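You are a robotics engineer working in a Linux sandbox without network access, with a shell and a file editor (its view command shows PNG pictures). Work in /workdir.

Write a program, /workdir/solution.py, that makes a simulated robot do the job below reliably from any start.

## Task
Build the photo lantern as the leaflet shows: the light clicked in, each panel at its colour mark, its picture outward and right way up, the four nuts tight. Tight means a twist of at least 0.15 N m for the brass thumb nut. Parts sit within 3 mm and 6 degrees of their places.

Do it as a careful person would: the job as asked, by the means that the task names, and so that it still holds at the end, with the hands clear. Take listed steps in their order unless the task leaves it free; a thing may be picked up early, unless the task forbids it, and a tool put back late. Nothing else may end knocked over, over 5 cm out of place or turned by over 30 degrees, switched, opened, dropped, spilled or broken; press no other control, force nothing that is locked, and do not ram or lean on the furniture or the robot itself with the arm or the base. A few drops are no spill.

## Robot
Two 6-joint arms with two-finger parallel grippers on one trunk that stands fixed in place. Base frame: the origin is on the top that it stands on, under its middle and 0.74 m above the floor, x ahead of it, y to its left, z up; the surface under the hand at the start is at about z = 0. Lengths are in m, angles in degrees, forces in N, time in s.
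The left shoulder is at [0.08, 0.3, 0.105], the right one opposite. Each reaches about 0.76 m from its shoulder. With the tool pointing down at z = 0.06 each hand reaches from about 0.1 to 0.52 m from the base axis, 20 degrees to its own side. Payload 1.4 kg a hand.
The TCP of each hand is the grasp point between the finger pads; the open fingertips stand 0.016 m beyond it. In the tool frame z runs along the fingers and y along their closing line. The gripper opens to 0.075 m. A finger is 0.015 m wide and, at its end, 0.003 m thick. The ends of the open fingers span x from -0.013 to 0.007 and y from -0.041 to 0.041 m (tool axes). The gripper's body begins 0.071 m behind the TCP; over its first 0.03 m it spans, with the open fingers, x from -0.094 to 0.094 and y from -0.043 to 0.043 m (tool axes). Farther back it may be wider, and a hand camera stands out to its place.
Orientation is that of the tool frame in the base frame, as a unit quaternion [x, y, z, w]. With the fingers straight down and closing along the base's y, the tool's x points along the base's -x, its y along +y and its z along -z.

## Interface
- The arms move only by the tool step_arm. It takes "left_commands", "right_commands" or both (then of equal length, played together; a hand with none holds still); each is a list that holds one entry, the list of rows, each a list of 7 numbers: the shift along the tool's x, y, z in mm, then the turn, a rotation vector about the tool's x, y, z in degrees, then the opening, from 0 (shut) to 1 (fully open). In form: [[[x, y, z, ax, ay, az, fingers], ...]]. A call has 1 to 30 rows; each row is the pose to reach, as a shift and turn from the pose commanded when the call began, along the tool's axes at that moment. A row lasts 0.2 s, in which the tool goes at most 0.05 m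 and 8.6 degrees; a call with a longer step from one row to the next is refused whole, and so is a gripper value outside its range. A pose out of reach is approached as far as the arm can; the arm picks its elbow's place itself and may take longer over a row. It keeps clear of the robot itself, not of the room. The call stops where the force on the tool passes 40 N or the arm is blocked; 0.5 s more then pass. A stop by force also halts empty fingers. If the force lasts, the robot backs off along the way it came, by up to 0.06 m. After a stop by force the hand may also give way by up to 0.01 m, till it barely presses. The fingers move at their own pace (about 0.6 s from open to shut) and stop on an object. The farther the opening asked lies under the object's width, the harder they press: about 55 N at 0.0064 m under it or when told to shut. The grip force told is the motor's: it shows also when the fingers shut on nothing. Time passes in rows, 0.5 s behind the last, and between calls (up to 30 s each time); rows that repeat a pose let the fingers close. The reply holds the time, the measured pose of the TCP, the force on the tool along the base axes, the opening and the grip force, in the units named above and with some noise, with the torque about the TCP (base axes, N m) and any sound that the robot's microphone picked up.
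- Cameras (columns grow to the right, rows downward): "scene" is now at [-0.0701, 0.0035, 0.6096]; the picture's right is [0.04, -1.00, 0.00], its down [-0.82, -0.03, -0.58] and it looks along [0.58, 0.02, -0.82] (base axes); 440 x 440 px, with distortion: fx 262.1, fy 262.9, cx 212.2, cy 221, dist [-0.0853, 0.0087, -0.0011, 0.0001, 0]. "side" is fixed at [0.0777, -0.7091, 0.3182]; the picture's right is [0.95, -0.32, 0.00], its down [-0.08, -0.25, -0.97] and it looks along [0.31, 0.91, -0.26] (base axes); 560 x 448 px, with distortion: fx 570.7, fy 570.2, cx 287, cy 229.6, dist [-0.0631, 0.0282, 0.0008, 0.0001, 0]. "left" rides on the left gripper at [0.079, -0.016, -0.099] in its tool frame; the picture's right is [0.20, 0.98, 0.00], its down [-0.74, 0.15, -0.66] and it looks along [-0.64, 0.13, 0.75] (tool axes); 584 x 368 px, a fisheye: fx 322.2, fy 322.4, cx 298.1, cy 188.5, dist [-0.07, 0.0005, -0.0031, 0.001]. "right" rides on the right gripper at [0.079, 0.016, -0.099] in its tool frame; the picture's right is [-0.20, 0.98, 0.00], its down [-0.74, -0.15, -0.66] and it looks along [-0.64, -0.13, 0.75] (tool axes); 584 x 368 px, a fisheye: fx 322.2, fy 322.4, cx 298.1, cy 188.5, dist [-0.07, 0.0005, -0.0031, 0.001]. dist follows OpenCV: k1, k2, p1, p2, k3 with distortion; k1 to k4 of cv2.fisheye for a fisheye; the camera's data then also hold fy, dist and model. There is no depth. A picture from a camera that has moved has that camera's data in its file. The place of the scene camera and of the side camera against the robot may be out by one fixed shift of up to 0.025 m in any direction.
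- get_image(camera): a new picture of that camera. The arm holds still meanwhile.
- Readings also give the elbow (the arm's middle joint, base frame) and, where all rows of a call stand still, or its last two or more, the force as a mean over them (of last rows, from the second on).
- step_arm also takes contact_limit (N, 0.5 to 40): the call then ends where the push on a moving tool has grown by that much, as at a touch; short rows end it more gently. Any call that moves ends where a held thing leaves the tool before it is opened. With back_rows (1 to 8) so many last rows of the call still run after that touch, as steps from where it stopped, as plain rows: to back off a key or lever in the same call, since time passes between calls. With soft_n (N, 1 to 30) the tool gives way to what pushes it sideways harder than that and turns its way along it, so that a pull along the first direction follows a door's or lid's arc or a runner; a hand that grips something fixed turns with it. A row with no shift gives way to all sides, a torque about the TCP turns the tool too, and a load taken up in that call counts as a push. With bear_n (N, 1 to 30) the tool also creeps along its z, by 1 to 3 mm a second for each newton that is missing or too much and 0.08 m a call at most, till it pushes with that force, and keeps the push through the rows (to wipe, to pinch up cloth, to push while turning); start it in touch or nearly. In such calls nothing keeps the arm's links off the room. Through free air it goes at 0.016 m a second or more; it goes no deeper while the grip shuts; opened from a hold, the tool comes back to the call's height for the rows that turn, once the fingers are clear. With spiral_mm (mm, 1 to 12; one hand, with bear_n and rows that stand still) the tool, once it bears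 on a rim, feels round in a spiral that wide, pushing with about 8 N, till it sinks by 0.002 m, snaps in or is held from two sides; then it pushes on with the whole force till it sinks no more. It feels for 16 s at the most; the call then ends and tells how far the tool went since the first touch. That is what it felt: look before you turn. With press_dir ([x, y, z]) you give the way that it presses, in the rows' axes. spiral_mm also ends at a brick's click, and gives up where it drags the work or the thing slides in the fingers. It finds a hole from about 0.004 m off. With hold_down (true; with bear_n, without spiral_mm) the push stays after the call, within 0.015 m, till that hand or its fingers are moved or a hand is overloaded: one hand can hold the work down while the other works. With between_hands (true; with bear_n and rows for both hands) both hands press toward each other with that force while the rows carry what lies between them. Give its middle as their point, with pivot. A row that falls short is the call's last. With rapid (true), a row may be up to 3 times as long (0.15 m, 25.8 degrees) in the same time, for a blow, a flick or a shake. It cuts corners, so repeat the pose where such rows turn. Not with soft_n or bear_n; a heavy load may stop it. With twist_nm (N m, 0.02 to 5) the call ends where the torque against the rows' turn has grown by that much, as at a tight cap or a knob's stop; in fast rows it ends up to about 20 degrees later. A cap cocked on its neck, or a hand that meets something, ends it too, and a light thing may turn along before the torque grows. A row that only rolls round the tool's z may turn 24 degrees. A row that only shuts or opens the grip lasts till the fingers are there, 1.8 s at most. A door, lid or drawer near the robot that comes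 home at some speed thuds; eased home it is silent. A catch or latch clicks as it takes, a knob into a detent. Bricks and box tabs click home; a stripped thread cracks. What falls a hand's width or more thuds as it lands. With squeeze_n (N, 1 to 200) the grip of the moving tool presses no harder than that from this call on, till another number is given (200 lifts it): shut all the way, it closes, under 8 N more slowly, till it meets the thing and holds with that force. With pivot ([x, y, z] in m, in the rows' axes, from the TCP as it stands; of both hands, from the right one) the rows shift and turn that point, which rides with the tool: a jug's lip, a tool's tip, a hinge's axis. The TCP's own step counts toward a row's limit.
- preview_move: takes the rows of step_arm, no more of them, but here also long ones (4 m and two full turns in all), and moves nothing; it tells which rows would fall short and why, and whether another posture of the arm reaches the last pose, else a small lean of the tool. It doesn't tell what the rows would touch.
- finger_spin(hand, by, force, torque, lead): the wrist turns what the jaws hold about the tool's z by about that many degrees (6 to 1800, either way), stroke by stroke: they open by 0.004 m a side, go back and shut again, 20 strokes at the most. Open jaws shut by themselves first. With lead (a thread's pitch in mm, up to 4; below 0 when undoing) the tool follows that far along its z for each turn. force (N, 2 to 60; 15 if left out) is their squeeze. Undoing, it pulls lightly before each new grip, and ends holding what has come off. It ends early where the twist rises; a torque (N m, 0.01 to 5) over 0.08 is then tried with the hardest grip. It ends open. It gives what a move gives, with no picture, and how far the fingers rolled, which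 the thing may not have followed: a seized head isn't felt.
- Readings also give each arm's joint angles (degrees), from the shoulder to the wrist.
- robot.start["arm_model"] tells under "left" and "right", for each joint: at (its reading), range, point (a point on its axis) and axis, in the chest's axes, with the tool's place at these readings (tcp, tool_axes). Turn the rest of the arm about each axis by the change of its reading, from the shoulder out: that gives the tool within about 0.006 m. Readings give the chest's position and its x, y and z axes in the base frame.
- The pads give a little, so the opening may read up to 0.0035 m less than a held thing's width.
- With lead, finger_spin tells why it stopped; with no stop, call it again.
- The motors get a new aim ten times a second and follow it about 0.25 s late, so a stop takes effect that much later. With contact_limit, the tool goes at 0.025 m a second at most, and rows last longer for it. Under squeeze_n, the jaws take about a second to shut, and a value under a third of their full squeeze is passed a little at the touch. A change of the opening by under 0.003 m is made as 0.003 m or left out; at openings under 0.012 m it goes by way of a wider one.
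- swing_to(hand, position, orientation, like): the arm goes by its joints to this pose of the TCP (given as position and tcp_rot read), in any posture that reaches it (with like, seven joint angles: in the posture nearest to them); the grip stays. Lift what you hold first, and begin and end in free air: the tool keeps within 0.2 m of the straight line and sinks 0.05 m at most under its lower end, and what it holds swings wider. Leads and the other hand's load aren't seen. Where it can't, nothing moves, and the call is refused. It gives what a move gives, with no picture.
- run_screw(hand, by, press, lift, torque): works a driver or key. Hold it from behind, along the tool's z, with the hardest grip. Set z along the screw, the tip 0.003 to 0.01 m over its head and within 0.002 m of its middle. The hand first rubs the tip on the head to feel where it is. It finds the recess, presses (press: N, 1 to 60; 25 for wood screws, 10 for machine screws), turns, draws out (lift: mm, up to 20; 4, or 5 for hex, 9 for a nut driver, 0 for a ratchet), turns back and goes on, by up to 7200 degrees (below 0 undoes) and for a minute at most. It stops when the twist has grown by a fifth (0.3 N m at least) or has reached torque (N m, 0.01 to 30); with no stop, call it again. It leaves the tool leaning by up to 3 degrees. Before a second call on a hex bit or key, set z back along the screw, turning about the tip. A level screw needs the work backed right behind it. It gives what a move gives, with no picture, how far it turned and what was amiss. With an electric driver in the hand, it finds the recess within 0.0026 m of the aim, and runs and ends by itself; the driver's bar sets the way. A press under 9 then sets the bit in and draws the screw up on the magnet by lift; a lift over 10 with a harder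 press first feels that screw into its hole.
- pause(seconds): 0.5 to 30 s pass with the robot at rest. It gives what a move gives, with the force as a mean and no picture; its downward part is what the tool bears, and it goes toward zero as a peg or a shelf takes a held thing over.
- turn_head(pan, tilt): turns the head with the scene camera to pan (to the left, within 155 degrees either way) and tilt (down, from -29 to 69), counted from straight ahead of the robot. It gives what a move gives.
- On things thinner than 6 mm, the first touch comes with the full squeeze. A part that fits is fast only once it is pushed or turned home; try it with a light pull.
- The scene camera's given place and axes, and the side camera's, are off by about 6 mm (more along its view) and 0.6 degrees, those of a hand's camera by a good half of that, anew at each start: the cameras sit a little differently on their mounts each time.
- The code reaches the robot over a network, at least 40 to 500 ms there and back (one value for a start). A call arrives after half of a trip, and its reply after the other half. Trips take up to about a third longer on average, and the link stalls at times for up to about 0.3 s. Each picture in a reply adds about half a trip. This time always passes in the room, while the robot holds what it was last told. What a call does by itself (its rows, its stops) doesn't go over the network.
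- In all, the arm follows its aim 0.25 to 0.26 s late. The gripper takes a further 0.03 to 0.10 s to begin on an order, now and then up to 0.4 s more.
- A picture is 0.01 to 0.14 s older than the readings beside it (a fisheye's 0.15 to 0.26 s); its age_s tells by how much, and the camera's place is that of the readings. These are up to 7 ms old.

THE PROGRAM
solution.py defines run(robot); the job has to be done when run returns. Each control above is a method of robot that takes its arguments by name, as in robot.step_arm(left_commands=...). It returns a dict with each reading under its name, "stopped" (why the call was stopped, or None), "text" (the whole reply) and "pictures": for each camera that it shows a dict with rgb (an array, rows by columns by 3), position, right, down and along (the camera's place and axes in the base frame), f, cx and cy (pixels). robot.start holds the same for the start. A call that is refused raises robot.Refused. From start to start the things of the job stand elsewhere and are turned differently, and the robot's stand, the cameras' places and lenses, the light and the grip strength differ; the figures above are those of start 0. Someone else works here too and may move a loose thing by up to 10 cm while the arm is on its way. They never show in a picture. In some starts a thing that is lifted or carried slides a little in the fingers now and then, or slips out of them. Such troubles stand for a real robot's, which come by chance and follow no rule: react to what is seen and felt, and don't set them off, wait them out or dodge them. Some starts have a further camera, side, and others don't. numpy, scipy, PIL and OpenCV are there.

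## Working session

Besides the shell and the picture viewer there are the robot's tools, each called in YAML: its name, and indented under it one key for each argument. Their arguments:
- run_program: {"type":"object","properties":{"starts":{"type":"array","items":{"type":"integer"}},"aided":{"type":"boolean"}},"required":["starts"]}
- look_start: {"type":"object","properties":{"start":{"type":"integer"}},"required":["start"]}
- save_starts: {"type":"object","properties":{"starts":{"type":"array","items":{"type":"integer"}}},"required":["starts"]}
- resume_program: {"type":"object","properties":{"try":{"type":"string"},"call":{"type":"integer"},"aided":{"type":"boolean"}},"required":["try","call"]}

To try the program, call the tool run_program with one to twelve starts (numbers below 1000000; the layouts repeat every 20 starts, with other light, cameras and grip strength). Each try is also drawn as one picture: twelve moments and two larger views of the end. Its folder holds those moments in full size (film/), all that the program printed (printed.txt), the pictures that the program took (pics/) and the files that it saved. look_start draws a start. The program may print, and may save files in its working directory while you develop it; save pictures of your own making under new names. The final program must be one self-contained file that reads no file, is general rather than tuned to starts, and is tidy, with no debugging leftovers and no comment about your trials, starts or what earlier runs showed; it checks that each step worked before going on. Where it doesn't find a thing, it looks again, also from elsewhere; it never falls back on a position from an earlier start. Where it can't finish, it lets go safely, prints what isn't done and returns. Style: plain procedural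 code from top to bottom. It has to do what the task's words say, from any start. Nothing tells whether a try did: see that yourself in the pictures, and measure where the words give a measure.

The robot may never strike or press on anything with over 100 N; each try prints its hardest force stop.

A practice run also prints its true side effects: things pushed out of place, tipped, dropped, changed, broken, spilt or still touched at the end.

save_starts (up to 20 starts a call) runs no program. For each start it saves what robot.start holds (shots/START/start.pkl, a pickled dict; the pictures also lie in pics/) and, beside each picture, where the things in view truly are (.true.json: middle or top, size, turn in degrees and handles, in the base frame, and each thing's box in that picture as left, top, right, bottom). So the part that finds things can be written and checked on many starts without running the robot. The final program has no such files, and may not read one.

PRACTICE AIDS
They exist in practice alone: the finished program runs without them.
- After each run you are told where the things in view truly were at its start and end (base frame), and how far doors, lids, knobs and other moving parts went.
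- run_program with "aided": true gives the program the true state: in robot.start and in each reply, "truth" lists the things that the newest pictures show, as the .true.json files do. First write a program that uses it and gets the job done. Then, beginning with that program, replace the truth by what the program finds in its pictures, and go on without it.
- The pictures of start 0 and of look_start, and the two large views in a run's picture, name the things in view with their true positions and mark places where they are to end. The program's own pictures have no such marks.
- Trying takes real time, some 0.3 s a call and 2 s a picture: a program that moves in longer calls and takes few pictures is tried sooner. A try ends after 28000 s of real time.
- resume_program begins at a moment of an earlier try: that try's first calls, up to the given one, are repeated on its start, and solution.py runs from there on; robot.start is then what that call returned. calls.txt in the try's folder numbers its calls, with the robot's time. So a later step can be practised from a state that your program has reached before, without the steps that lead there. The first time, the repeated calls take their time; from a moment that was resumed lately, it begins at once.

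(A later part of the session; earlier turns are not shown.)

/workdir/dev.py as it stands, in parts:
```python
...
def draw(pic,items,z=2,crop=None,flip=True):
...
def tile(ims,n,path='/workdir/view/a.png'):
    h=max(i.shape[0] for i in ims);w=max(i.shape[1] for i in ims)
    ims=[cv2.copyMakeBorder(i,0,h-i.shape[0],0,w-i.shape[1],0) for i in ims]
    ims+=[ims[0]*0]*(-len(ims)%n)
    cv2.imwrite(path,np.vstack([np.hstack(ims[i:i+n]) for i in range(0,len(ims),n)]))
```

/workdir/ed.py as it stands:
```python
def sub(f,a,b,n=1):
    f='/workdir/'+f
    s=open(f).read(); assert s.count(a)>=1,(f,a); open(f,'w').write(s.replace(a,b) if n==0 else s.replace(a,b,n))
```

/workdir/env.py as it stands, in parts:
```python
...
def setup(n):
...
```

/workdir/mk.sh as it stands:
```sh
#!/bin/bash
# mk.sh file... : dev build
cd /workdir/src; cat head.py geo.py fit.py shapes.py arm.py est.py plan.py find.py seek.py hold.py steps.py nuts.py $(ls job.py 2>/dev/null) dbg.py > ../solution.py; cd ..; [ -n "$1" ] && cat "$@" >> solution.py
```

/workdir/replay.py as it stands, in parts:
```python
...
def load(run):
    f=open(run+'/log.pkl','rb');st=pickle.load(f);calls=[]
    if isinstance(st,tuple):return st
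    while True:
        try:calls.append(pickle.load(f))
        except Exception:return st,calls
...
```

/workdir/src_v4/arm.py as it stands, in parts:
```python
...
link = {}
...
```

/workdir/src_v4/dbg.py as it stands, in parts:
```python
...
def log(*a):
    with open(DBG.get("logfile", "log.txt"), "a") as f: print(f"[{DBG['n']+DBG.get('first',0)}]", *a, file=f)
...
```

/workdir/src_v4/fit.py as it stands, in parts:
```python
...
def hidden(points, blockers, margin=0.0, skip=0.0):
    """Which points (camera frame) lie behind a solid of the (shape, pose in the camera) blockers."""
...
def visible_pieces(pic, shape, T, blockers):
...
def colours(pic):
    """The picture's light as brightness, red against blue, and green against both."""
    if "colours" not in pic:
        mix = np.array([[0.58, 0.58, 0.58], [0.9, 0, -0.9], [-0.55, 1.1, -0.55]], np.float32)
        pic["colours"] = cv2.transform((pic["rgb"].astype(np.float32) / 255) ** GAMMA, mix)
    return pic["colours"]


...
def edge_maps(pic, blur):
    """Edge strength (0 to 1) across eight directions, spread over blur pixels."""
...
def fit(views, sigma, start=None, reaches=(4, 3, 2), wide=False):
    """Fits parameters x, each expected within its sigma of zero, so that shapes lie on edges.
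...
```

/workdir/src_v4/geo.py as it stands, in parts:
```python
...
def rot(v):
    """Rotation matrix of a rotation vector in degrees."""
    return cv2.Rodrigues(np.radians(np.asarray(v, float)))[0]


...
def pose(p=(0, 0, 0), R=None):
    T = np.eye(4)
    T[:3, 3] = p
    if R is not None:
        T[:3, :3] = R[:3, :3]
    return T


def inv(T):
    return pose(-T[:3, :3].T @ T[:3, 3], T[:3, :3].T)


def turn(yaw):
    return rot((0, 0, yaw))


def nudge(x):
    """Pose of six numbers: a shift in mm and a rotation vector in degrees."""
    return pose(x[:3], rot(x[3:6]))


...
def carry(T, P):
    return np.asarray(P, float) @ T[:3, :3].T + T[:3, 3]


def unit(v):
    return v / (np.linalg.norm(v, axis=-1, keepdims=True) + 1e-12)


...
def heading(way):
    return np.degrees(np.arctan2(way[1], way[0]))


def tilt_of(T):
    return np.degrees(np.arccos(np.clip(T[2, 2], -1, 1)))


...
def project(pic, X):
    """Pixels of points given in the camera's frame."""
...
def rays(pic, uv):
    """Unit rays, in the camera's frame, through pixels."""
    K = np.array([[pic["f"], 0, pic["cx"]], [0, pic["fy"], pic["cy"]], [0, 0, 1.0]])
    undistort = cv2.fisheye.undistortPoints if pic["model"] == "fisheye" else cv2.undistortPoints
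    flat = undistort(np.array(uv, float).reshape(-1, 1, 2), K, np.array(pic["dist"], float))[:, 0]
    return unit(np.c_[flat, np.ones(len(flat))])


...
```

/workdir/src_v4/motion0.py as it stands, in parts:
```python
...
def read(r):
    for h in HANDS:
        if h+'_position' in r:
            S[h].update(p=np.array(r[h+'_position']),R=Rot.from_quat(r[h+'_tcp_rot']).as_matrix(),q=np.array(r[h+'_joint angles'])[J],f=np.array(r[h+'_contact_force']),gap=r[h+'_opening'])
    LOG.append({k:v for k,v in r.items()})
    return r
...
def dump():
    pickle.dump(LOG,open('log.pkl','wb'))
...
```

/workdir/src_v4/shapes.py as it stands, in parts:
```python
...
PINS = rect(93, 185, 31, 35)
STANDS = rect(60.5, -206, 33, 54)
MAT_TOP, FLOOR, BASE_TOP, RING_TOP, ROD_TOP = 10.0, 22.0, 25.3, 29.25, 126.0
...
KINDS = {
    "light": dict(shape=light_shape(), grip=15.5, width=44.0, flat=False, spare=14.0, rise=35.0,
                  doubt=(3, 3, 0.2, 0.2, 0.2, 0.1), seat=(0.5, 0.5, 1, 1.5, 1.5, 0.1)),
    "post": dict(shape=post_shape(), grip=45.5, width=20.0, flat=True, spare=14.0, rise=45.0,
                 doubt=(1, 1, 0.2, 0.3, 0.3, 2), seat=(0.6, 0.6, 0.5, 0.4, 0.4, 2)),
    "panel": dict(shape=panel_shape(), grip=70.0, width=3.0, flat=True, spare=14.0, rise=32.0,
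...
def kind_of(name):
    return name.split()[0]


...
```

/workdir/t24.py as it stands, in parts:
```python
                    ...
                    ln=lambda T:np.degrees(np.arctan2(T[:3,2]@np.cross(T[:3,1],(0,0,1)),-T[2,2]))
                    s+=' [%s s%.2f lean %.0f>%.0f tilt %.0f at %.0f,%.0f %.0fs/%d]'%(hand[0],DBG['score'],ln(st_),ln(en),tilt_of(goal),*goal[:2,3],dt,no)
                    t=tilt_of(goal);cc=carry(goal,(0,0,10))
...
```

View /workdir/view/a.png

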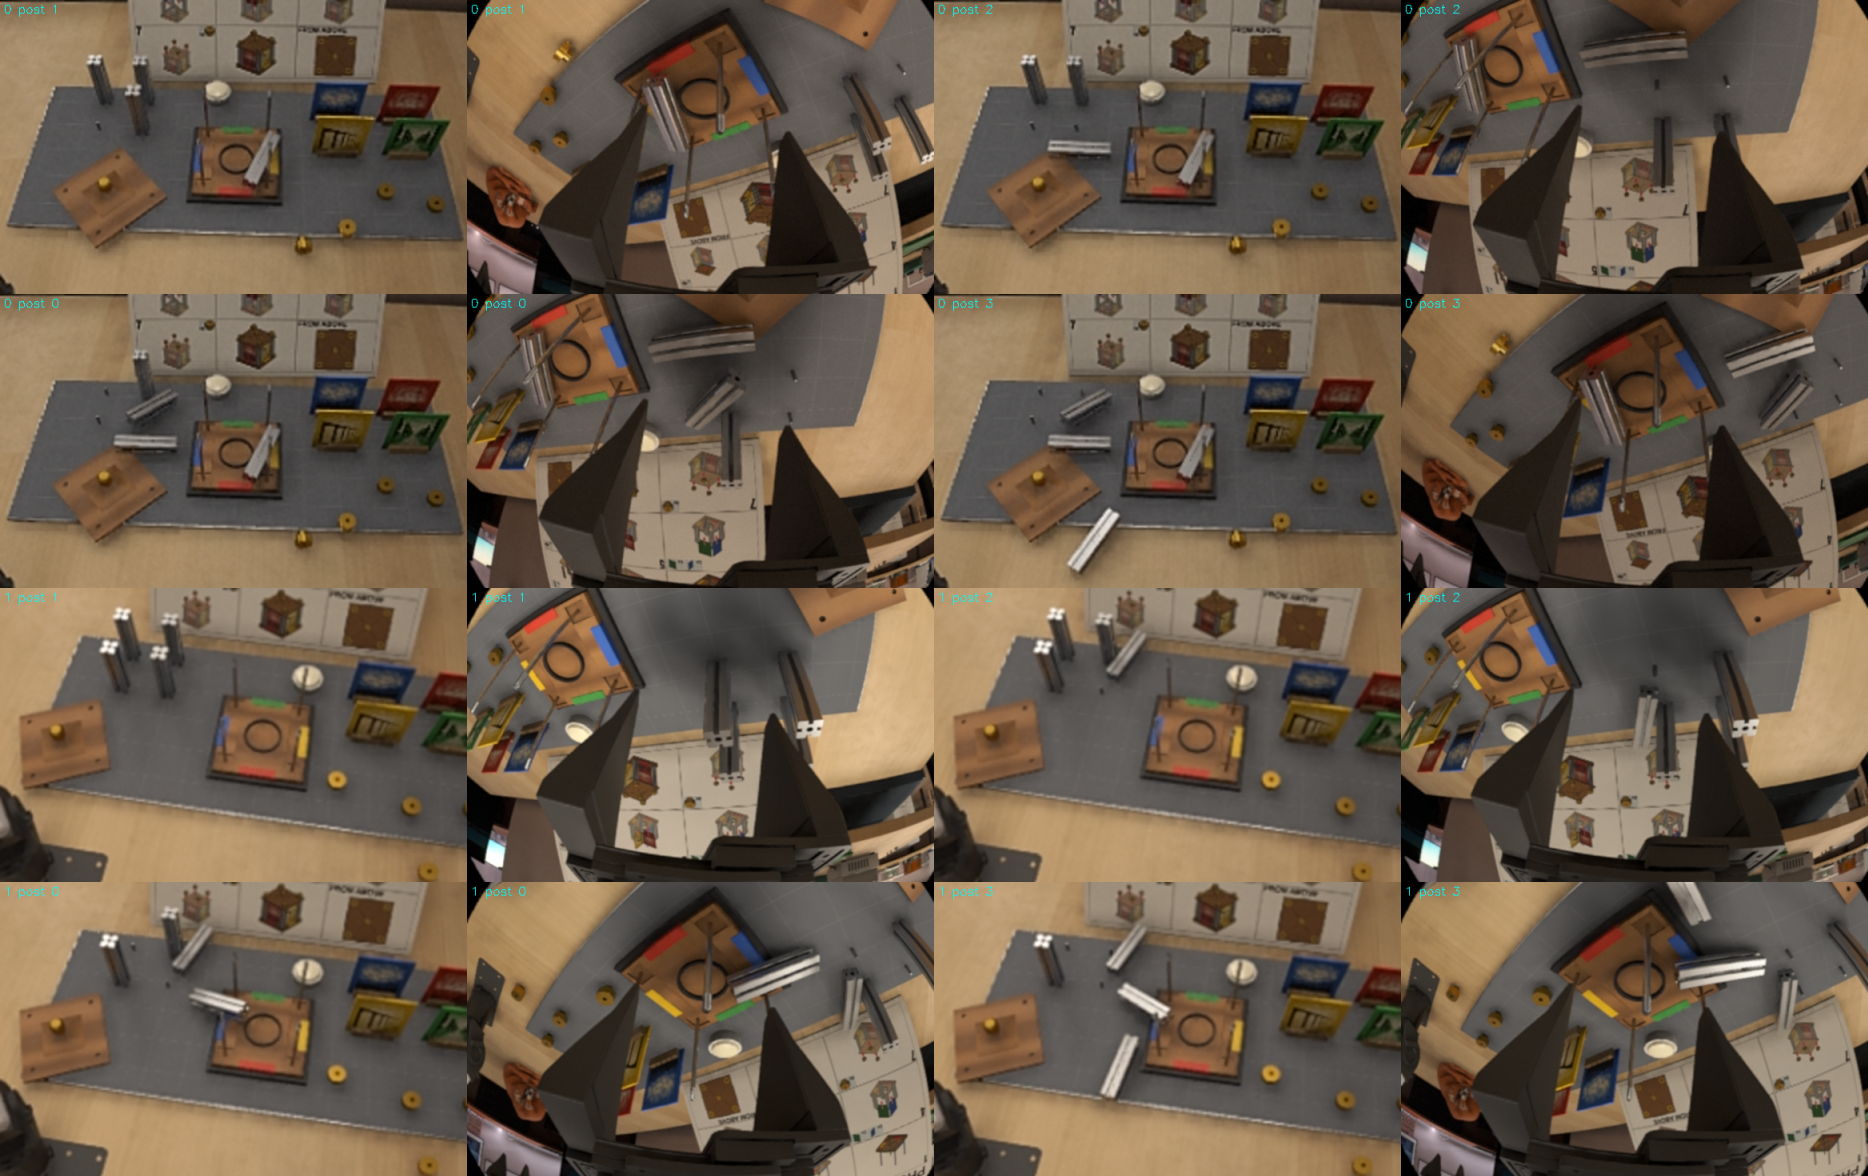

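```bash
cd /workdir && cat env.py | head -30; cat dev.py | head -40; cat > t52.py <<'E'
import pickle,sys,cv2,numpy as np,dev
from replay import load
ims=[]
for s in (0,1,2,4):
    D=pickle.load(open(f'runs/020_start{s}/drops.pkl','rb'))
    st,c=load(f'runs/020_start{s}')
    before=[r['pictures']['scene'] for k,kw,r in c if k=='get_image' and kw['camera']=='scene'][1]
    for d in D:
        pic=d['views'][0][0]
        a,b=[cv2.GaussianBlur(np.sqrt(p['rgb'].astype(np.float32)),(0,0),.7) for p in (pic,before)]
        g=np.median(a/(b+.01),axis=(0,1)); diff=np.linalg.norm(a-b*g,axis=2)
        if d is D[0]: print(s,g,np.percentile(diff,[50,90,99]))
        ims.append(cv2.resize(cv2.applyColorMap(np.clip(diff*85,0,255).astype(np.uint8),cv2.COLORMAP_INFERNO)[130:290,80:334],None,fx=.9,fy=.9))
        before=pic
dev.tile(ims,8)
E
python3 t52.py
```

```text
"""setup(n): namespace of solution.py with the kit of layout n placed, no robot"""
import pickle,json,numpy as np
exec(compile(open('/workdir/solution.py').read(),'solution.py','exec'))
DBG['logfile']='/dev/null'
def setup(n):
    st=pickle.load(open(f'/workdir/shots/{n}/start.pkl','rb'))
    st['truth']=json.load(open(f'/workdir/shots/{n}/pics/000_scene.true.json'))['things']
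    class R: start=st
    things.clear();belief.update(x=np.zeros(0),P=np.zeros((0,0)),blocks={})
    set_up_arms(R);b=[o for o in st['truth'] if o['name']=='lantern base'][0]['centre']
    set_up_belief(pose((b[0]*1000,b[1]*1000,0)))
    put("base", pose(), np.full(6, 0.01), shape=base_shape(), middle=(0, 0, 50))
    put("board", pose(), np.zeros(6), shape=board_shape())
    put("room", pose(), np.zeros(6), shape=room_shape());put("robot", from_robot(), np.zeros(6), shape=robot_shape())
    for h in HANDS:
        arms[h]['q']=rest_joints(h);arms[h]['goal']=arms[h]['q'].copy();arms[h]['slack']=arms[h]['q'].copy()
    return st
def lantern():
    for n,rod in zip(POSTS,RODS):put(n,pose((*rod,FLOOR)),np.zeros(6),shape=post_shape())
    for n,c in zip(PANELS,SIDES):put(n,pose(R=turn(SIDES[c]))@pose((45,0,BASE_TOP)),np.zeros(6),shape=panel_shape())
    put('roof',pose((0,0,POST_TOP)),np.zeros(6),shape=roof_shape())
import pickle,json,glob,sys,os,time
for _n in ('head','geo','fit','shapes'):
    if os.path.exists(f'/workdir/src/{_n}.py'): exec(compile(open(f'/workdir/src/{_n}.py').read(),f'/workdir/src/{_n}.py','exec'))
np.set_printoptions(suppress=True,linewidth=200,precision=2)
def shots(run):
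    L=pickle.load(open(run+'/log.pkl','rb'));out=[];last=None
    for r in L:
        if 'left_position' in r:last=r
        for h,c in r.get('pictures',{}).items(): out.append((h,c,last,r))
    return out
def base_of(n):
    b=[o for o in json.load(open(f'/workdir/shots/{n%20}/pics/000_scene.true.json'))['things'] if o['name']=='lantern base'][0]['centre']
    return np.array([b[0]*1000,b[1]*1000,0])
def draw(pic,items,z=2,crop=None,flip=True):
    im=cv2.resize(pic['rgb'][:,:,::-1],None,fx=z,fy=z,interpolation=cv2.INTER_CUBIC)
    for E,T,col in items:
        if not len(E):continue
        uv,al,n,w=piece_geometry(pic,E,T)
        for u,a,nn,ww in zip(uv,al,n,w):
            for sg in ((1,-1) if ww>0 else (0,)):
                p=[tuple(int(v) for v in ((u+sg*nn*ww+k*a*0.6+0.5)*z-0.5)*16) for k in(1,-1)]
                cv2.line(im,p[0],p[1],col,1,cv2.LINE_AA,4)
    if crop is not None:
        x0,y0,x1,y1=[int(max(v,0)*z) for v in crop];im=im[y0:y1,x0:x1]
    return np.ascontiguousarray(im[::-1,::-1]) if flip else im
def tile(ims,n,path='/workdir/view/a.png'):
    h=max(i.shape[0] for i in ims);w=max(i.shape[1] for i in ims)
    ims=[cv2.copyMakeBorder(i,0,h-i.shape[0],0,w-i.shape[1],0) for i in ims]
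    ims+=[ims[0]*0]*(-len(ims)%n)
    cv2.imwrite(path,np.vstack([np.hstack(ims[i:i+n]) for i in range(0,len(ims),n)]))
0 [1. 1. 1.] [0.09 0.22 0.95]
1 [1. 1. 1.] [0.05 0.11 0.99]
2 [1. 1. 1.] [0.08 0.2  0.8 ]
4 [1. 1. 1.] [0.06 0.15 0.76]
```

View /workdir/view/a.png

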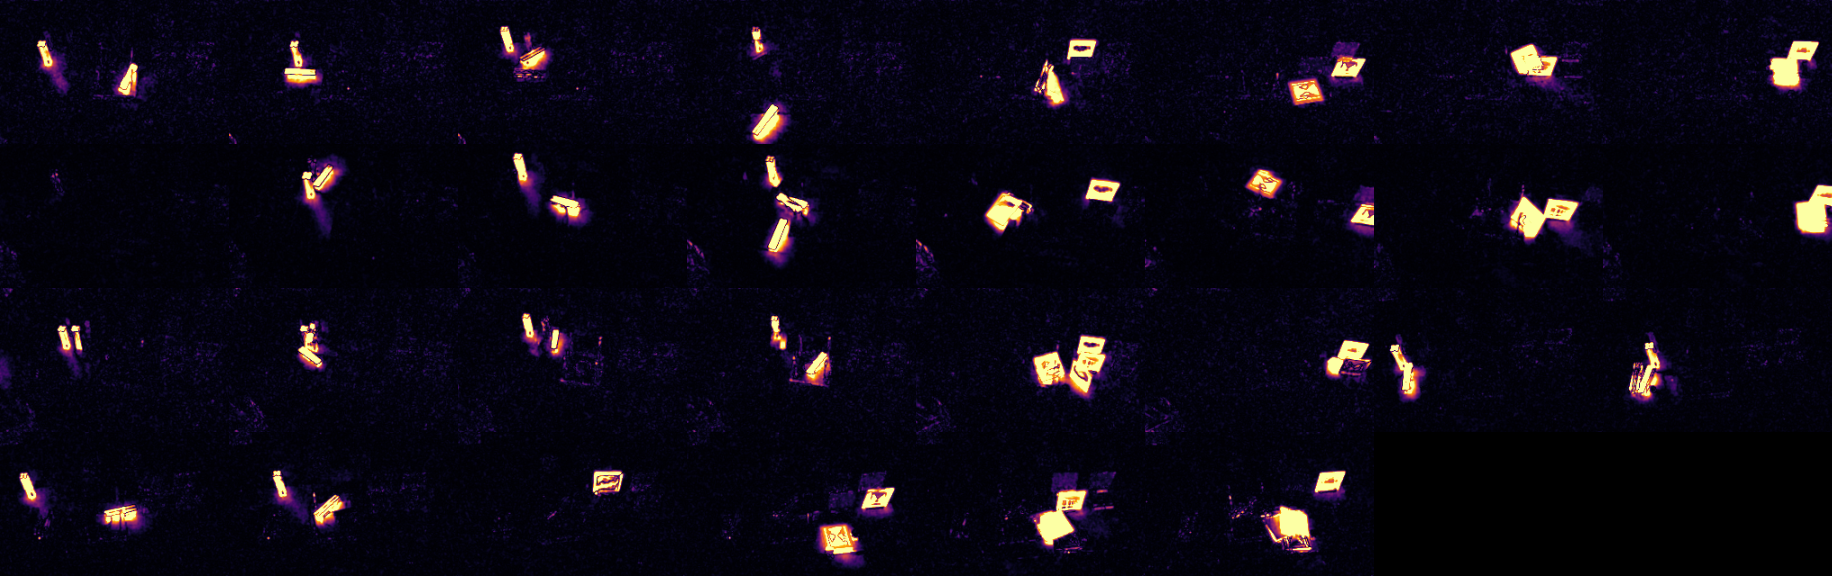

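```bash
cd /workdir && cat > src/fallen.py <<'E'
# ---------------------------------------------------------------- finding a fallen post or panel

def changes(pic, before):
    """How surely each pixel of the head camera's picture differs from an earlier one, from 0 to 1."""
    now, then = (cv2.GaussianBlur(np.sqrt(each["rgb"].astype(np.float32)), (0, 0), 0.7) for each in (pic, before))
    return cv2.GaussianBlur(np.clip(np.linalg.norm(now - then, axis=2) - 1, 0, 1), (0, 0), 1)


def covered(pic, parts):
    """The pixels of a picture that these (shape, pose in the camera) parts cover."""
    rows, columns = pic["rgb"].shape[:2]
    pixels = np.stack(np.meshgrid(np.arange(0.5, columns, 2), np.arange(0.5, rows, 2)), -1)
    mask = hidden(rays(pic, pixels) * 2000, parts, margin=2.5).reshape(pixels.shape[:2])
    return cv2.resize(mask.astype(np.float32), (columns, rows))


def pixels_of(pic, T, poses, points):
    """The pixels of some points of a body in each of many poses, where T is the kit's pose in the camera."""
    poses = (T @ poses).astype(np.float32)
    return project(pic, points.astype(np.float32) @ poses[:, :3, :3].transpose(0, 2, 1) + poses[:, None, :3, 3])


def at_pixels(images, uv, *index):
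    column, row = np.moveaxis(np.clip(uv + 0.5, 0, np.array(images.shape[:-3:-1]) - 1).astype(int), -1, 0)
    return images[(*index, row, column)]


def edge_score(pic, T, free, shape, poses, blur):
    """How well the edges on the faces that a body turns to the camera match a picture, in each of many poses."""
    E = shape["edges"][:: len(shape["edges"]) // 110 + 1]
    outward = np.cross(E[:, 3:6], E[:, 6:9])
    outward *= np.sign(((E[:, :3] - shape["centre"]) * outward).sum(1))[:, None]
    eyes = np.linalg.inv(T @ poses)[:, :3, 3]
    shown = eyes @ outward.T > (E[:, :3] * outward).sum(1)
    uv = pixels_of(pic, T, poses, E[:, :3])
    along = pixels_of(pic, T, poses, E[:, :3] + E[:, 3:6]) - uv
    way = np.round(np.arctan2(-along[..., 0], along[..., 1]) * 8 / np.pi).astype(int) % 8
    weight = shown * np.linalg.norm(along, axis=2)
    return (at_pixels(edge_maps(pic, blur) * free, uv, way) * weight).sum(1) / weight.sum(1)


def stirred(poses, centre, shift, spin, chance):
    """Poses, each moved and turned about its centre by chance."""
    moves = np.tile(np.eye(4), (len(poses), 1, 1))
    sizes = chance.uniform(0.3, 1.3, (len(poses), 1))
    moves[:, :3, :3] = Rotation.from_rotvec(chance.normal(0, spin, (len(poses), 3)) * sizes, degrees=True).as_matrix()
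    moves[:, :3, 3] = centre - moves[:, :3, :3] @ centre + chance.normal(0, shift, (len(poses), 3)) * sizes
    return poses @ moves


def best_apart(poses, scores, shape, apart, n):
    """The n best poses whose shapes lie so many mm apart."""
    corners = shape["points"][:8] if len(shape["points"]) else None
    order = np.argsort(-scores)[:1500]
    places = shape["centre"] + np.sign(np.mgrid[-1:1, -1:1, -1:1].reshape(3, -1).T + 0.5) * (shape["points"].max(0) - shape["centre"])
    places = places @ poses[order, :3, :3].transpose(0, 2, 1) + poses[order, None, :3, 3]
    kept = []
    while len(order) and len(kept) < n:
        kept.append(order[0])
        far = np.linalg.norm(places[:, :, None] - places[0], axis=3).min(2).max(1) > apart
        order, places = order[far], places[far]
    return poses[kept], scores[kept]


def fallen_poses(kind, gate, views):
    """The likeliest poses of a fallen part: within the gate of the first view, and on the edges of all."""
    shape, chance, n = KINDS[kind]["shape"], np.random.default_rng(0), 40000
    pic, T, _ = views[0]
    inner = shape["centre"] + chance.uniform(-0.95, 0.95, (40, 3)) * (shape["points"].max(0) - shape["centre"])
    outer = shape["points"][:: len(shape["points"]) // 40 + 1]
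    rows, columns = np.nonzero(gate > 0.8)
    ways = (rays(pic, np.c_[columns, rows]) @ T[:3, :3])[chance.integers(len(rows), size=n)]
    slopes = np.where(chance.random(n) < 0.7, np.abs(chance.normal(0, 16, n)), chance.uniform(0, 95, n))
    poses = np.tile(np.eye(4), (n, 1, 1))
    spins = chance.uniform(0, 360, (2, n))
    if kind == "post":
        angles = np.c_[spins[0], 90 - slopes, spins[1]]
        poses[:, :3, :3] = Rotation.from_euler("ZYZ", angles, degrees=True).as_matrix()
    else:
        poses[:, :3, :3] = Rotation.from_euler("ZYX", np.c_[spins[0], 90 - slopes, spins[1]], degrees=True).as_matrix()
    heights = MAT_TOP - ((outer - shape["centre"]) @ poses[:, 2, :3].T).min(0) + chance.choice([-10, 0, 0, 0, 8, 15, 22], n)
    eye = inv(T)[:3, 3]
    poses[:, :3, 3] = eye + ways * ((heights - eye[2]) / ways[:, 2])[:, None] - poses[:, :3, :3] @ shape["centre"]

    def score_of(poses, blur):
        inside = at_pixels(gate, pixels_of(pic, T, poses, inner)).mean(1)
        if not blur:
            return inside
        low = (outer @ poses[:, 2, :3].T).min(0) + poses[:, 2, 3]
        edges = sum(edge_score(*view, shape, poses, blur) for view in views) * blur ** 0.7 / len(views)
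        return edges - 0.5 * np.maximum(0.85 - inside, 0) - 0.02 * np.maximum(np.abs(low - 17) - 18, 0)

    poses = poses[np.argsort(-score_of(poses, 0))[:8000]]
    for blur, shift, spin, keep in ((3.0, 5, 7, 120), (3.0, 4, 7, 80), (2.0, 3, 5, 60), (1.5, 2, 4, 40), (1.0, 1.2, 2.5, 20), (1.0, 0.8, 1.5, 8)):
        poses, scores = best_apart(poses, score_of(poses, blur), shape, 2 + shift, keep)
        best = poses
        poses = np.vstack([poses, stirred(np.repeat(poses, 5000 // keep, 0), shape["centre"], shift, spin, chance)])
    return best, scores
E
cat > t53.py <<'E'
import pickle,sys,cv2,time
from env import *
import dev
from replay import load
if 'fallen_poses' not in globals(): exec(open('src/fallen.py').read())
ims=[];out={}
for s in (0,1,2,4):
    D=pickle.load(open(f'runs/020_start{s}/drops.pkl','rb'))
    st,c=load(f'runs/020_start{s}'); setup(s); kit=link['kit']
    before=[r['pictures']['scene'] for k,kw,r in c if k=='get_image' and kw['camera']=='scene'][1]
    for d in D:
        name=d['name'];kind=kind_of(name);pic,T=d['views'][0]; prev=before; before=pic
        if kind!=sys.argv[1]: continue
        t=time.time();shape=KINDS[kind]['shape'];k=int(name[-1])
        old=pose((*PINS[k],MAT_TOP)) if kind=='post' else pose((*STANDS[k],MAT_TOP))
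        gate=changes(pic,prev); gate=np.minimum(gate,1-0.45*covered(pic,[(shape,T@old)]))
        if (gate>.8).sum()<20: print(s,name,'no change'); continue
        views=[(p,V,1-covered(p,[(KINDS[kind_of(n)]['shape'],V@X) for n,X in d['things'].items() if kind_of(n) in KINDS])) for p,V in d['views']]
        P,sc=fallen_poses(kind,gate,views)
        ce=carry(P[0],shape['centre']); tr=[o for o in d['truth'] if kind in o['name']]
        o=min(tr,key=lambda o:np.linalg.norm(np.array(o['centre'])*1000-kit[:3,3]-ce))
        print(s,name,len(views),'%.1fs'%(time.time()-t),sc[:3],ce,'err',ce-(np.array(o['centre'])*1000-kit[:3,3]),'tilt %.0f'%tilt_of(P[0]),o['tilt'],'slope %.0f'%np.degrees(np.arccos(abs(P[0][2,0]))))
        out[s,name]=P
        row=[]
        for p,V,_ in views:
            E=visible_pieces(p,shape,V@P[0],[]); cc=project(p,carry(V,ce)); r=(70 if p['model']=='fisheye' else 55)*p['f']/np.linalg.norm(carry(V,ce))+8
            im=dev.draw(p,[(E,V@P[0],(0,255,0))],75/r,(cc[0]-r,cc[1]-r,cc[0]+r,cc[1]+r))
            if not im.size: im=np.zeros((150,150,3),np.uint8)
            cv2.putText(im,f"{s} {name}",(2,12),0,.4,(255,255,0),1); row.append(im[:150,:150])
        ims+=(row+[row[0]*0]*2)[:3]
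dev.tile(ims,12); pickle.dump(out,open(f'/tmp/fallen_{sys.argv[1]}.pkl','wb'))
E
./mk.sh; OMP_NUM_THREADS=1 python3 t53.py post
```

```text
0 post 1 3 3.3s [0.26 0.26 0.25] [ -6.55 -38.46  38.37] err [ 1.45 -1.46  0.37] tilt 91 91 slope 9
0 post 2 3 3.3s [0.25 0.25 0.25] [ 20.42 133.84  18.52] err [ 7.42 -2.16 -4.48] tilt 86 86 slope 28
0 post 0 3 3.1s [0.19 0.18 0.18] [ 67.31 125.77  30.77] err [-13.69  -9.23   1.77] tilt 73 102 slope 50
0 post 3 3 3.1s [0.19 0.18 0.18] [-141.59   92.54   14.98] err [-0.59 -2.46 -1.02] tilt 85 97 slope 15
1 post 1 3 3.2s [0.13 0.13 0.12] [235.43 707.47  52.55] err [111.43 487.47  -3.45] tilt 74 0 slope 17
1 post 2 3 3.3s [0.21 0.21 0.21] [129.23 124.23  19.72] err [-0.77  0.23 -0.28] tilt 98 90 slope 8
1 post 0 3 3.3s [0.27 0.27 0.27] [35.97 65.73 26.56] err [ 8.97 -0.27 -7.44] tilt 118 110 slope 33
1 post 3 3 3.3s [0.27 0.27 0.26] [34.56 79.99 27.32] err [ 7.56  2.99 -4.68] tilt 70 104 slope 28
2 post 1 3 3.4s [0.24 0.24 0.24] [207.56 697.    25.44] err [ 83.56 477.   -30.56] tilt 109 0 slope 89
2 post 2 3 3.3s [0.37 0.37 0.37] [ 28.74 156.87  16.53] err [ 9.74  2.87 -3.47] tilt 97 90 slope 28
2 post 0 3 3.4s [0.29 0.29 0.28] [104.32 119.25  20.13] err [2.32 1.25 0.13] tilt 95 90 slope 6
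2 post 3 3 3.5s [0.27 0.26 0.26] [  0.47 -15.42  39.35] err [-1.53  0.58 -0.65] tilt 93 90 slope 8
4 post 1 3 3.3s [0.2 0.2 0.2] [ 11.33 200.75  26.45] err [0.33 0.75 1.45] tilt 90 90 slope 84
4 post 2 3 3.3s [0.14 0.14 0.14] [ 14.51 167.5   29.77] err [15.51 -0.5   1.77] tilt 104 90 slope 86
4 post 0 3 3.5s [0.24 0.23 0.23] [ 11.09 -48.56  36.2 ] err [ 2.09  3.44 -0.8 ] tilt 82 96 slope 12
4 post 3 3 3.4s [0.26 0.26 0.26] [33.94  9.21 37.59] err [ 0.94 -0.79 -1.41] tilt 91 90 slope 12
```

View /workdir/view/a.png

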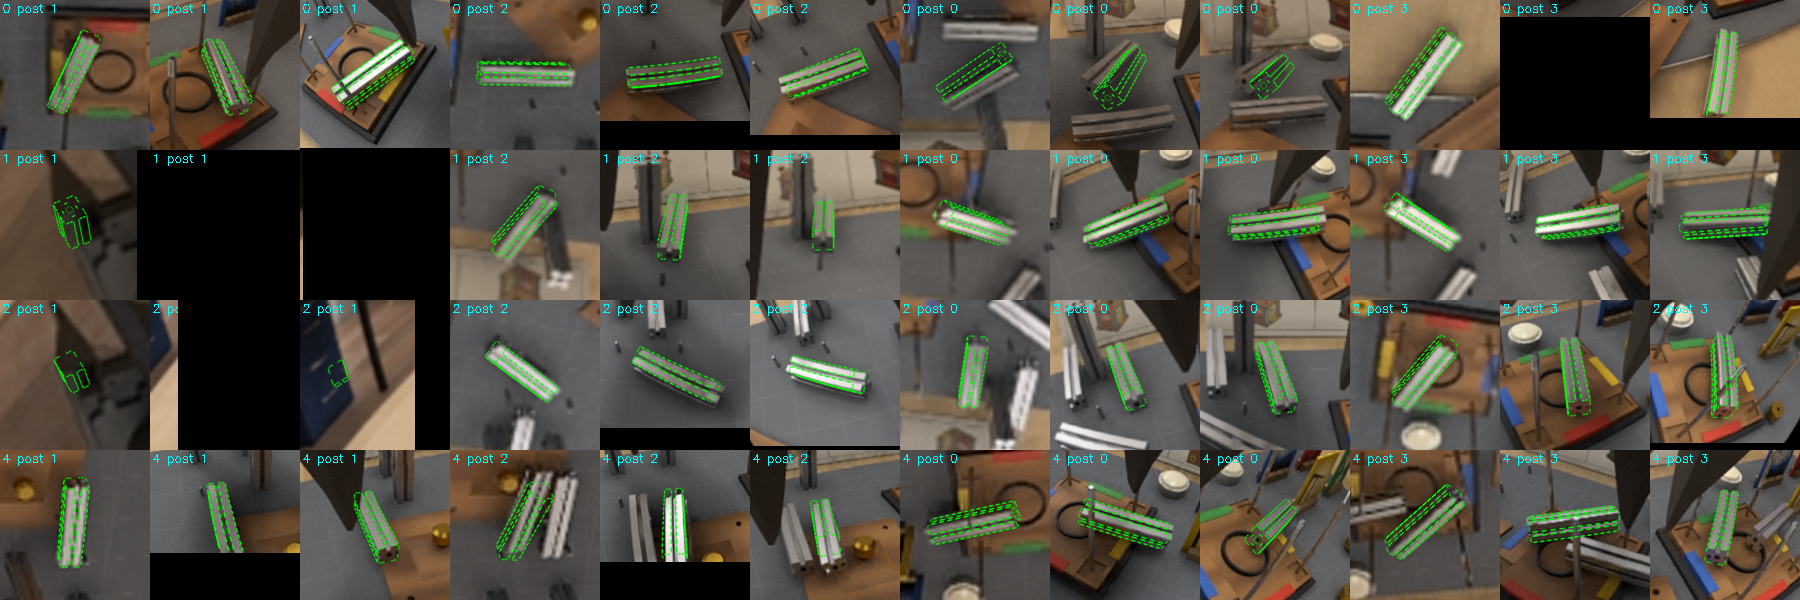

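```bash
cd /workdir && python3 - <<'E'
from ed import sub
sub('t53.py',"        if (gate>.8)","""        yy,xx=np.indices(gate.shape); w=rays(pic,np.c_[xx.ravel(),yy.ravel()])@T[:3,:3]; e=inv(T)[:3,3]; g=e+w*((20-e[2])/w[:,2])[:,None]
        gate*=((np.abs(g[:,1])<400)&(g[:,0]<240)&(g[:,0]>-260)).reshape(gate.shape)
        if (gate>.8)""")
sub('t53.py',"        ce=carry(P[0]","""        res=[]
        for X in P:
            M=pose(shape['centre'])
            vs=[(p,shape,lambda z,V=V:V@X@M@nudge(z)@inv(M),[(KINDS[kind_of(n)]['shape'],V@Y) for n,Y in d['things'].items() if kind_of(n) in KINDS]) for p,V,_ in views[1:]]
            z,cov,sh,cnt=fit(vs,(3,3,3,4,4,8),wide=True); res.append((sh,X@M@nudge(z)@inv(M)))
        print('   ',np.array([r[0] for r in res])); res.sort(key=lambda r:-r[0]); P=np.array([r[1] for r in res])
        ce=carry(P[0]""")
sub('src/fallen.py',"(1.0, 1.2, 2.5, 20), (1.0, 0.8, 1.5, 8)","(1.0, 1.5, 3, 30), (1.0, 3, 1.5, 12)")
E
OMP_NUM_THREADS=1 python3 t53.py post
```

```text
    [0.52 0.68 0.67 0.67 0.52 0.7  0.51 0.67 0.67 0.53 0.59 0.7 ]
0 post 1 3 3.9s [0.25 0.25 0.24] [ -7.98 -36.78  38.16] err [0.02 0.22 0.16] tilt 91 91 slope 10
    [0.53 0.5  0.58 0.44 0.51 0.55 0.42 0.58 0.52 0.46 0.51 0.5 ]
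0 post 2 3 3.6s [0.25 0.25 0.25] [ 26.02 135.34   9.83] err [ 13.02  -0.66 -13.17] tilt 93 86 slope 28
    [0.38 0.31 0.35 0.27 0.25 0.38 0.27 0.39 0.41 0.28 0.37 0.3 ]
0 post 0 3 3.5s [0.18 0.17 0.17] [ 77.22 136.27  22.62] err [-3.78  1.27 -6.38] tilt 101 102 slope 50
    [0.62 0.68 0.65 0.64 0.67 0.6  0.65 0.67 0.72 0.67 0.64 0.6 ]
0 post 3 3 3.4s [0.18 0.18 0.18] [-139.76   92.35   12.83] err [ 1.24 -2.65 -3.17] tilt 83 97 slope 11
1 post 1 no change
    [0.73 0.74 0.72 0.62 0.76 0.75 0.75 0.72 0.72 0.71 0.75 0.66]
1 post 2 3 3.7s [0.22 0.22 0.22] [128.56 125.11  19.03] err [-1.44  1.11 -0.97] tilt 93 90 slope 5
    [0.42 0.79 0.55 0.59 0.78 0.25 0.25 0.47 0.26 0.79 0.79 0.8 ]
1 post 0 3 3.5s [0.27 0.26 0.26] [29.62 65.24 31.05] err [ 2.62 -0.76 -2.95] tilt 72 110 slope 89
    [0.72 0.66 0.63 0.62 0.67 0.59 0.66 0.63 0.71 0.64 0.38 0.71]
1 post 3 3 3.5s [0.27 0.27 0.26] [29.59 76.55 30.34] err [ 2.59 -0.45 -1.66] tilt 104 104 slope 20
    [0.76 0.77 0.77 0.77 0.77 0.77 0.76 0.76 0.77 0.77 0.77 0.77]
2 post 1 3 3.5s [0.15 0.15 0.15] [ 68.76 174.78  56.35] err [-1.24 -0.22  0.35] tilt 0 0 slope 90
    [0.39 0.3  0.49 0.38 0.49 0.39 0.45 0.37 0.44 0.38 0.35 0.31]
2 post 2 3 3.3s [0.36 0.35 0.35] [ 33.21 157.83  12.6 ] err [14.21  3.83 -7.4 ] tilt 97 90 slope 59
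    [0.67 0.67 0.7  0.7  0.66 0.66 0.77 0.64 0.66 0.69 0.66 0.65]
2 post 0 3 3.5s [0.29 0.28 0.28] [102.35 118.02  19.68] err [ 0.35  0.02 -0.32] tilt 90 90 slope 3
    [0.58 0.66 0.58 0.59 0.56 0.63 0.57 0.67 0.56 0.56 0.56 0.56]
2 post 3 3 3.4s [0.27 0.25 0.25] [  3.7  -18.46  38.96] err [ 1.7  -2.46 -1.04] tilt 89 90 slope 13
    [0.75 0.53 0.67 0.68 0.6  0.51 0.61 0.75 0.67 0.68 0.57 0.7 ]
4 post 1 3 3.4s [0.2 0.2 0.2] [ 12.38 199.32  23.65] err [ 1.38 -0.68 -1.35] tilt 90 90 slope 87
    [0.4  0.41 0.48 0.37 0.41 0.47 0.44 0.4  0.39 0.3  0.4  0.49]
4 post 2 3 3.3s [0.14 0.14 0.14] [  2.85 167.94  23.11] err [ 3.85 -0.06 -4.89] tilt 90 90 slope 80
    [0.73 0.73 0.72 0.72 0.73 0.73 0.73 0.72 0.72 0.51 0.73 0.7 ]
4 post 0 3 3.3s [0.23 0.23 0.22] [  9.73 -52.06  37.15] err [ 0.73 -0.06  0.15] tilt 84 96 slope 90
    [0.57 0.56 0.57 0.53 0.55 0.56 0.58 0.57 0.57 0.55 0.42 0.53]
4 post 3 3 3.3s [0.26 0.25 0.25] [32.32  9.38 38.75] err [-0.68 -0.62 -0.25] tilt 90 90 slope 70
```

```bash
cd /workdir && cat > t54.py <<'E'
import pickle,sys,cv2,time
from env import *
import dev
exec(open('src/fallen.py').read())
out=pickle.load(open('/tmp/fallen_post.pkl','rb')); shape=KINDS['post']['shape']; M=pose(shape['centre']); ims=[]
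for s,name in ((2,'post 2'),(0,'post 2'),(0,'post 0')):
    d=[d for d in pickle.load(open(f'runs/020_start{s}/drops.pkl','rb')) if d['name']==name][0]; setup(s); kit=link['kit']
    P=out[s,name][0]; ce=carry(P,shape['centre'])
    o=min([o for o in d['truth'] if 'post' in o['name']],key=lambda o:np.linalg.norm(np.array(o['centre'])*1000-kit[:3,3]-ce))
    c=np.array(o['centre'])*1000-kit[:3,3]; best=(0,)
    for roll in range(0,90,10):
      for tl in {o['tilt'],180-o['tilt']}:
        X=pose(c,turn(heading(P[:3,2]))@rot((0,tl,0))@turn(roll))@inv(M)
        vs=[(p,shape,lambda z,V=V:V@X@M@nudge(z)@inv(M),[]) for p,V in d['views'][1:]]
        z,cov,sh,cnt=fit(vs,(1,1,1,3,3,5),wide=True)
        if sh>best[0]: best=(sh,X@M@nudge(z)@inv(M),roll)
    X=best[1]; print(s,name,best[0],best[2],carry(X,shape['centre'])-c)
    for b in (3,2,1.): print('  ',b,[[edge_score(p,V,1,shape,Y[None],b)[0].round(2) for p,V in d['views']] for Y in (X,P)])
    for p,V in d['views'][1:]:
        cc=project(p,carry(V,c)); r=60*p['f']/np.linalg.norm(carry(V,c))+4
        for Y in (None,X):
            ims.append(dev.draw(p,[(visible_pieces(p,shape,V@Y,[]),V@Y,(0,255,0))] if Y is not None else [],150/r,(cc[0]-r,cc[1]-r,cc[0]+r,cc[1]+r)))
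dev.tile(ims,4)
E
OMP_NUM_THREADS=1 python3 t54.py | sed 's/np.float..//g'
```

```text
2 post 2 0.6277777777777778 80 [ 1.35 -0.64  0.39]
   3 [[(0.24), (0.2), (0.18)], [(0.26), (0.17), (0.19)]]
   2 [[(0.25), (0.24), (0.2)], [(0.29), (0.22), (0.24)]]
   1.0 [[(0.28), (0.3), (0.25)], [(0.34), (0.29), (0.31)]]
0 post 2 0.6515151515151515 80 [-1.08 -0.35  0.55]
   3 [[(0.22), (0.15), (0.17)], [(0.22), (0.17), (0.2)]]
   2 [[(0.22), (0.18), (0.18)], [(0.24), (0.21), (0.19)]]
   1.0 [[(0.23), (0.24), (0.21)], [(0.25), (0.28), (0.17)]]
0 post 0 0.6206896551724138 10 [-0.83 -0.12  0.75]
   3 [[(0.16), (0.14), (0.11)], [(0.14), (0.13), (0.09)]]
   2 [[(0.16), (0.17), (0.11)], [(0.12), (0.14), (0.07)]]
   1.0 [[(0.17), (0.22), (0.13)], [(0.08), (0.18), (0.07)]]
```

View /workdir/view/a.png

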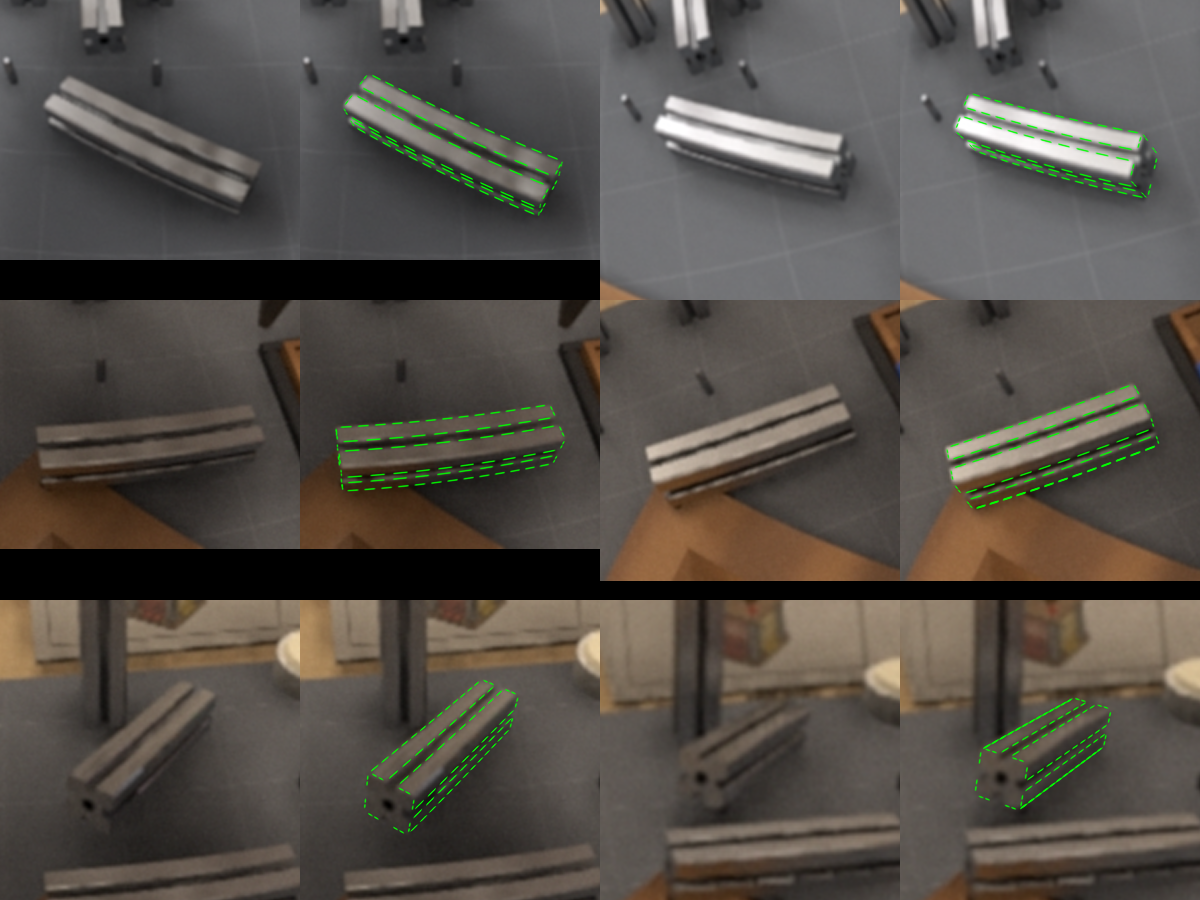

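```bash
cd /workdir && python3 - <<'E'
from ed import sub
s=open('src/fallen.py').read()
a=s.index('def edge_score'); b=s.index('def stirred')
s=s[:a]+'''def edge_score(pic, T, free, shape, poses, blur):
    """How well the edges on the faces that a body turns to the camera match a picture, in each of many poses."""
    E = shape["edges"][:: len(shape["edges"]) // 130 + 1]
    outward = unit(np.cross(E[:, 3:6], E[:, 6:9]))
    outward *= np.sign(((E[:, :3] - shape["centre"]) * outward).sum(1))[:, None]
    ways = unit(np.linalg.inv(T @ poses)[:, :3, 3] - shape["centre"])
    uv = pixels_of(pic, T, poses, E[:, :3])
    along = pixels_of(pic, T, poses, E[:, :3] + E[:, 3:6]) - uv
    way = np.round(np.arctan2(-along[..., 0], along[..., 1]) * 8 / np.pi).astype(int) % 8
    found = at_pixels(edge_maps(pic, blur) * free, uv, way) * blur ** 0.7
    dark = E[:, 9] < 0
    light = cv2.GaussianBlur(np.log(colours(pic)[..., 0] + 0.01), (0, 0), blur * 0.6)
    outside, inside = (at_pixels(light, pixels_of(pic, T, poses, E[dark, :3] + E[dark, 6:9] * k)) for k in (-3, 2.3))
    found[:, dark] = np.tanh((outside - inside) * 2 * blur) * 0.5 * at_pixels(free, uv[:, dark])
    weight = np.maximum(ways @ outward.T, 0) * np.linalg.norm(along, axis=2)
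    return (found * weight).sum(1) / weight.sum(1)


'''+s[b:]
s=s.replace("for view in views) * blur ** 0.7 / len(views)","for view in views) / len(views)")
open('src/fallen.py','w').write(s)
E
OMP_NUM_THREADS=1 python3 t53.py post | grep -v "^ "
```

```text
0 post 1 3 4.4s [0.29 0.28 0.26] [ -7.98 -36.71  38.24] err [0.02 0.29 0.24] tilt 89 91 slope 79
0 post 2 3 4.4s [0.3 0.3 0.3] [ 13.81 135.42  24.26] err [ 0.81 -0.58  1.26] tilt 87 86 slope 83
0 post 0 3 4.4s [0.14 0.14 0.14] [ 76.35 132.38  22.57] err [-4.65 -2.62 -6.43] tilt 99 102 slope 27
0 post 3 3 4.1s [0.21 0.21 0.2 ] [-139.65   93.98   14.65] err [ 1.35 -1.02 -1.35] tilt 82 97 slope 89
1 post 1 no change
1 post 2 3 3.8s [0.22 0.22 0.21] [129.38 124.58  18.74] err [-0.62  0.58 -1.26] tilt 92 90 slope 3
1 post 0 3 3.8s [0.33 0.33 0.33] [28.97 63.2  31.63] err [ 1.97 -2.8  -2.37] tilt 67 110 slope 88
1 post 3 3 3.8s [0.32 0.32 0.31] [27.64 77.35 31.64] err [ 0.64  0.35 -0.36] tilt 104 104 slope 17
2 post 1 3 3.9s [0.19 0.19 0.19] [ 68.48 174.76  56.57] err [-1.52 -0.24  0.57] tilt 0 0 slope 90
2 post 2 3 3.9s [0.37 0.37 0.37] [ 27.37 151.46  14.1 ] err [ 8.37 -2.54 -5.9 ] tilt 84 90 slope 64
2 post 0 3 3.9s [0.3  0.3  0.29] [102.06 118.05  19.95] err [ 0.06  0.05 -0.05] tilt 90 90 slope 87
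2 post 3 3 3.9s [0.28 0.27 0.27] [  9.06 -20.92  38.52] err [ 7.06 -4.92 -1.48] tilt 92 90 slope 77
4 post 1 3 3.7s [0.22 0.22 0.22] [ 12.43 199.3   23.63] err [ 1.43 -0.7  -1.37] tilt 90 90 slope 3
4 post 2 3 3.9s [0.16 0.16 0.15] [  3.38 168.55  33.91] err [4.38 0.55 5.91] tilt 105 90 slope 80
4 post 0 3 3.8s [0.28 0.28 0.27] [  9.75 -52.06  37.12] err [ 0.75 -0.06  0.12] tilt 84 96 slope 90
4 post 3 3 3.9s [0.27 0.25 0.25] [32.36  9.54 38.14] err [-0.64 -0.46 -0.86] tilt 90 90 slope 75
```

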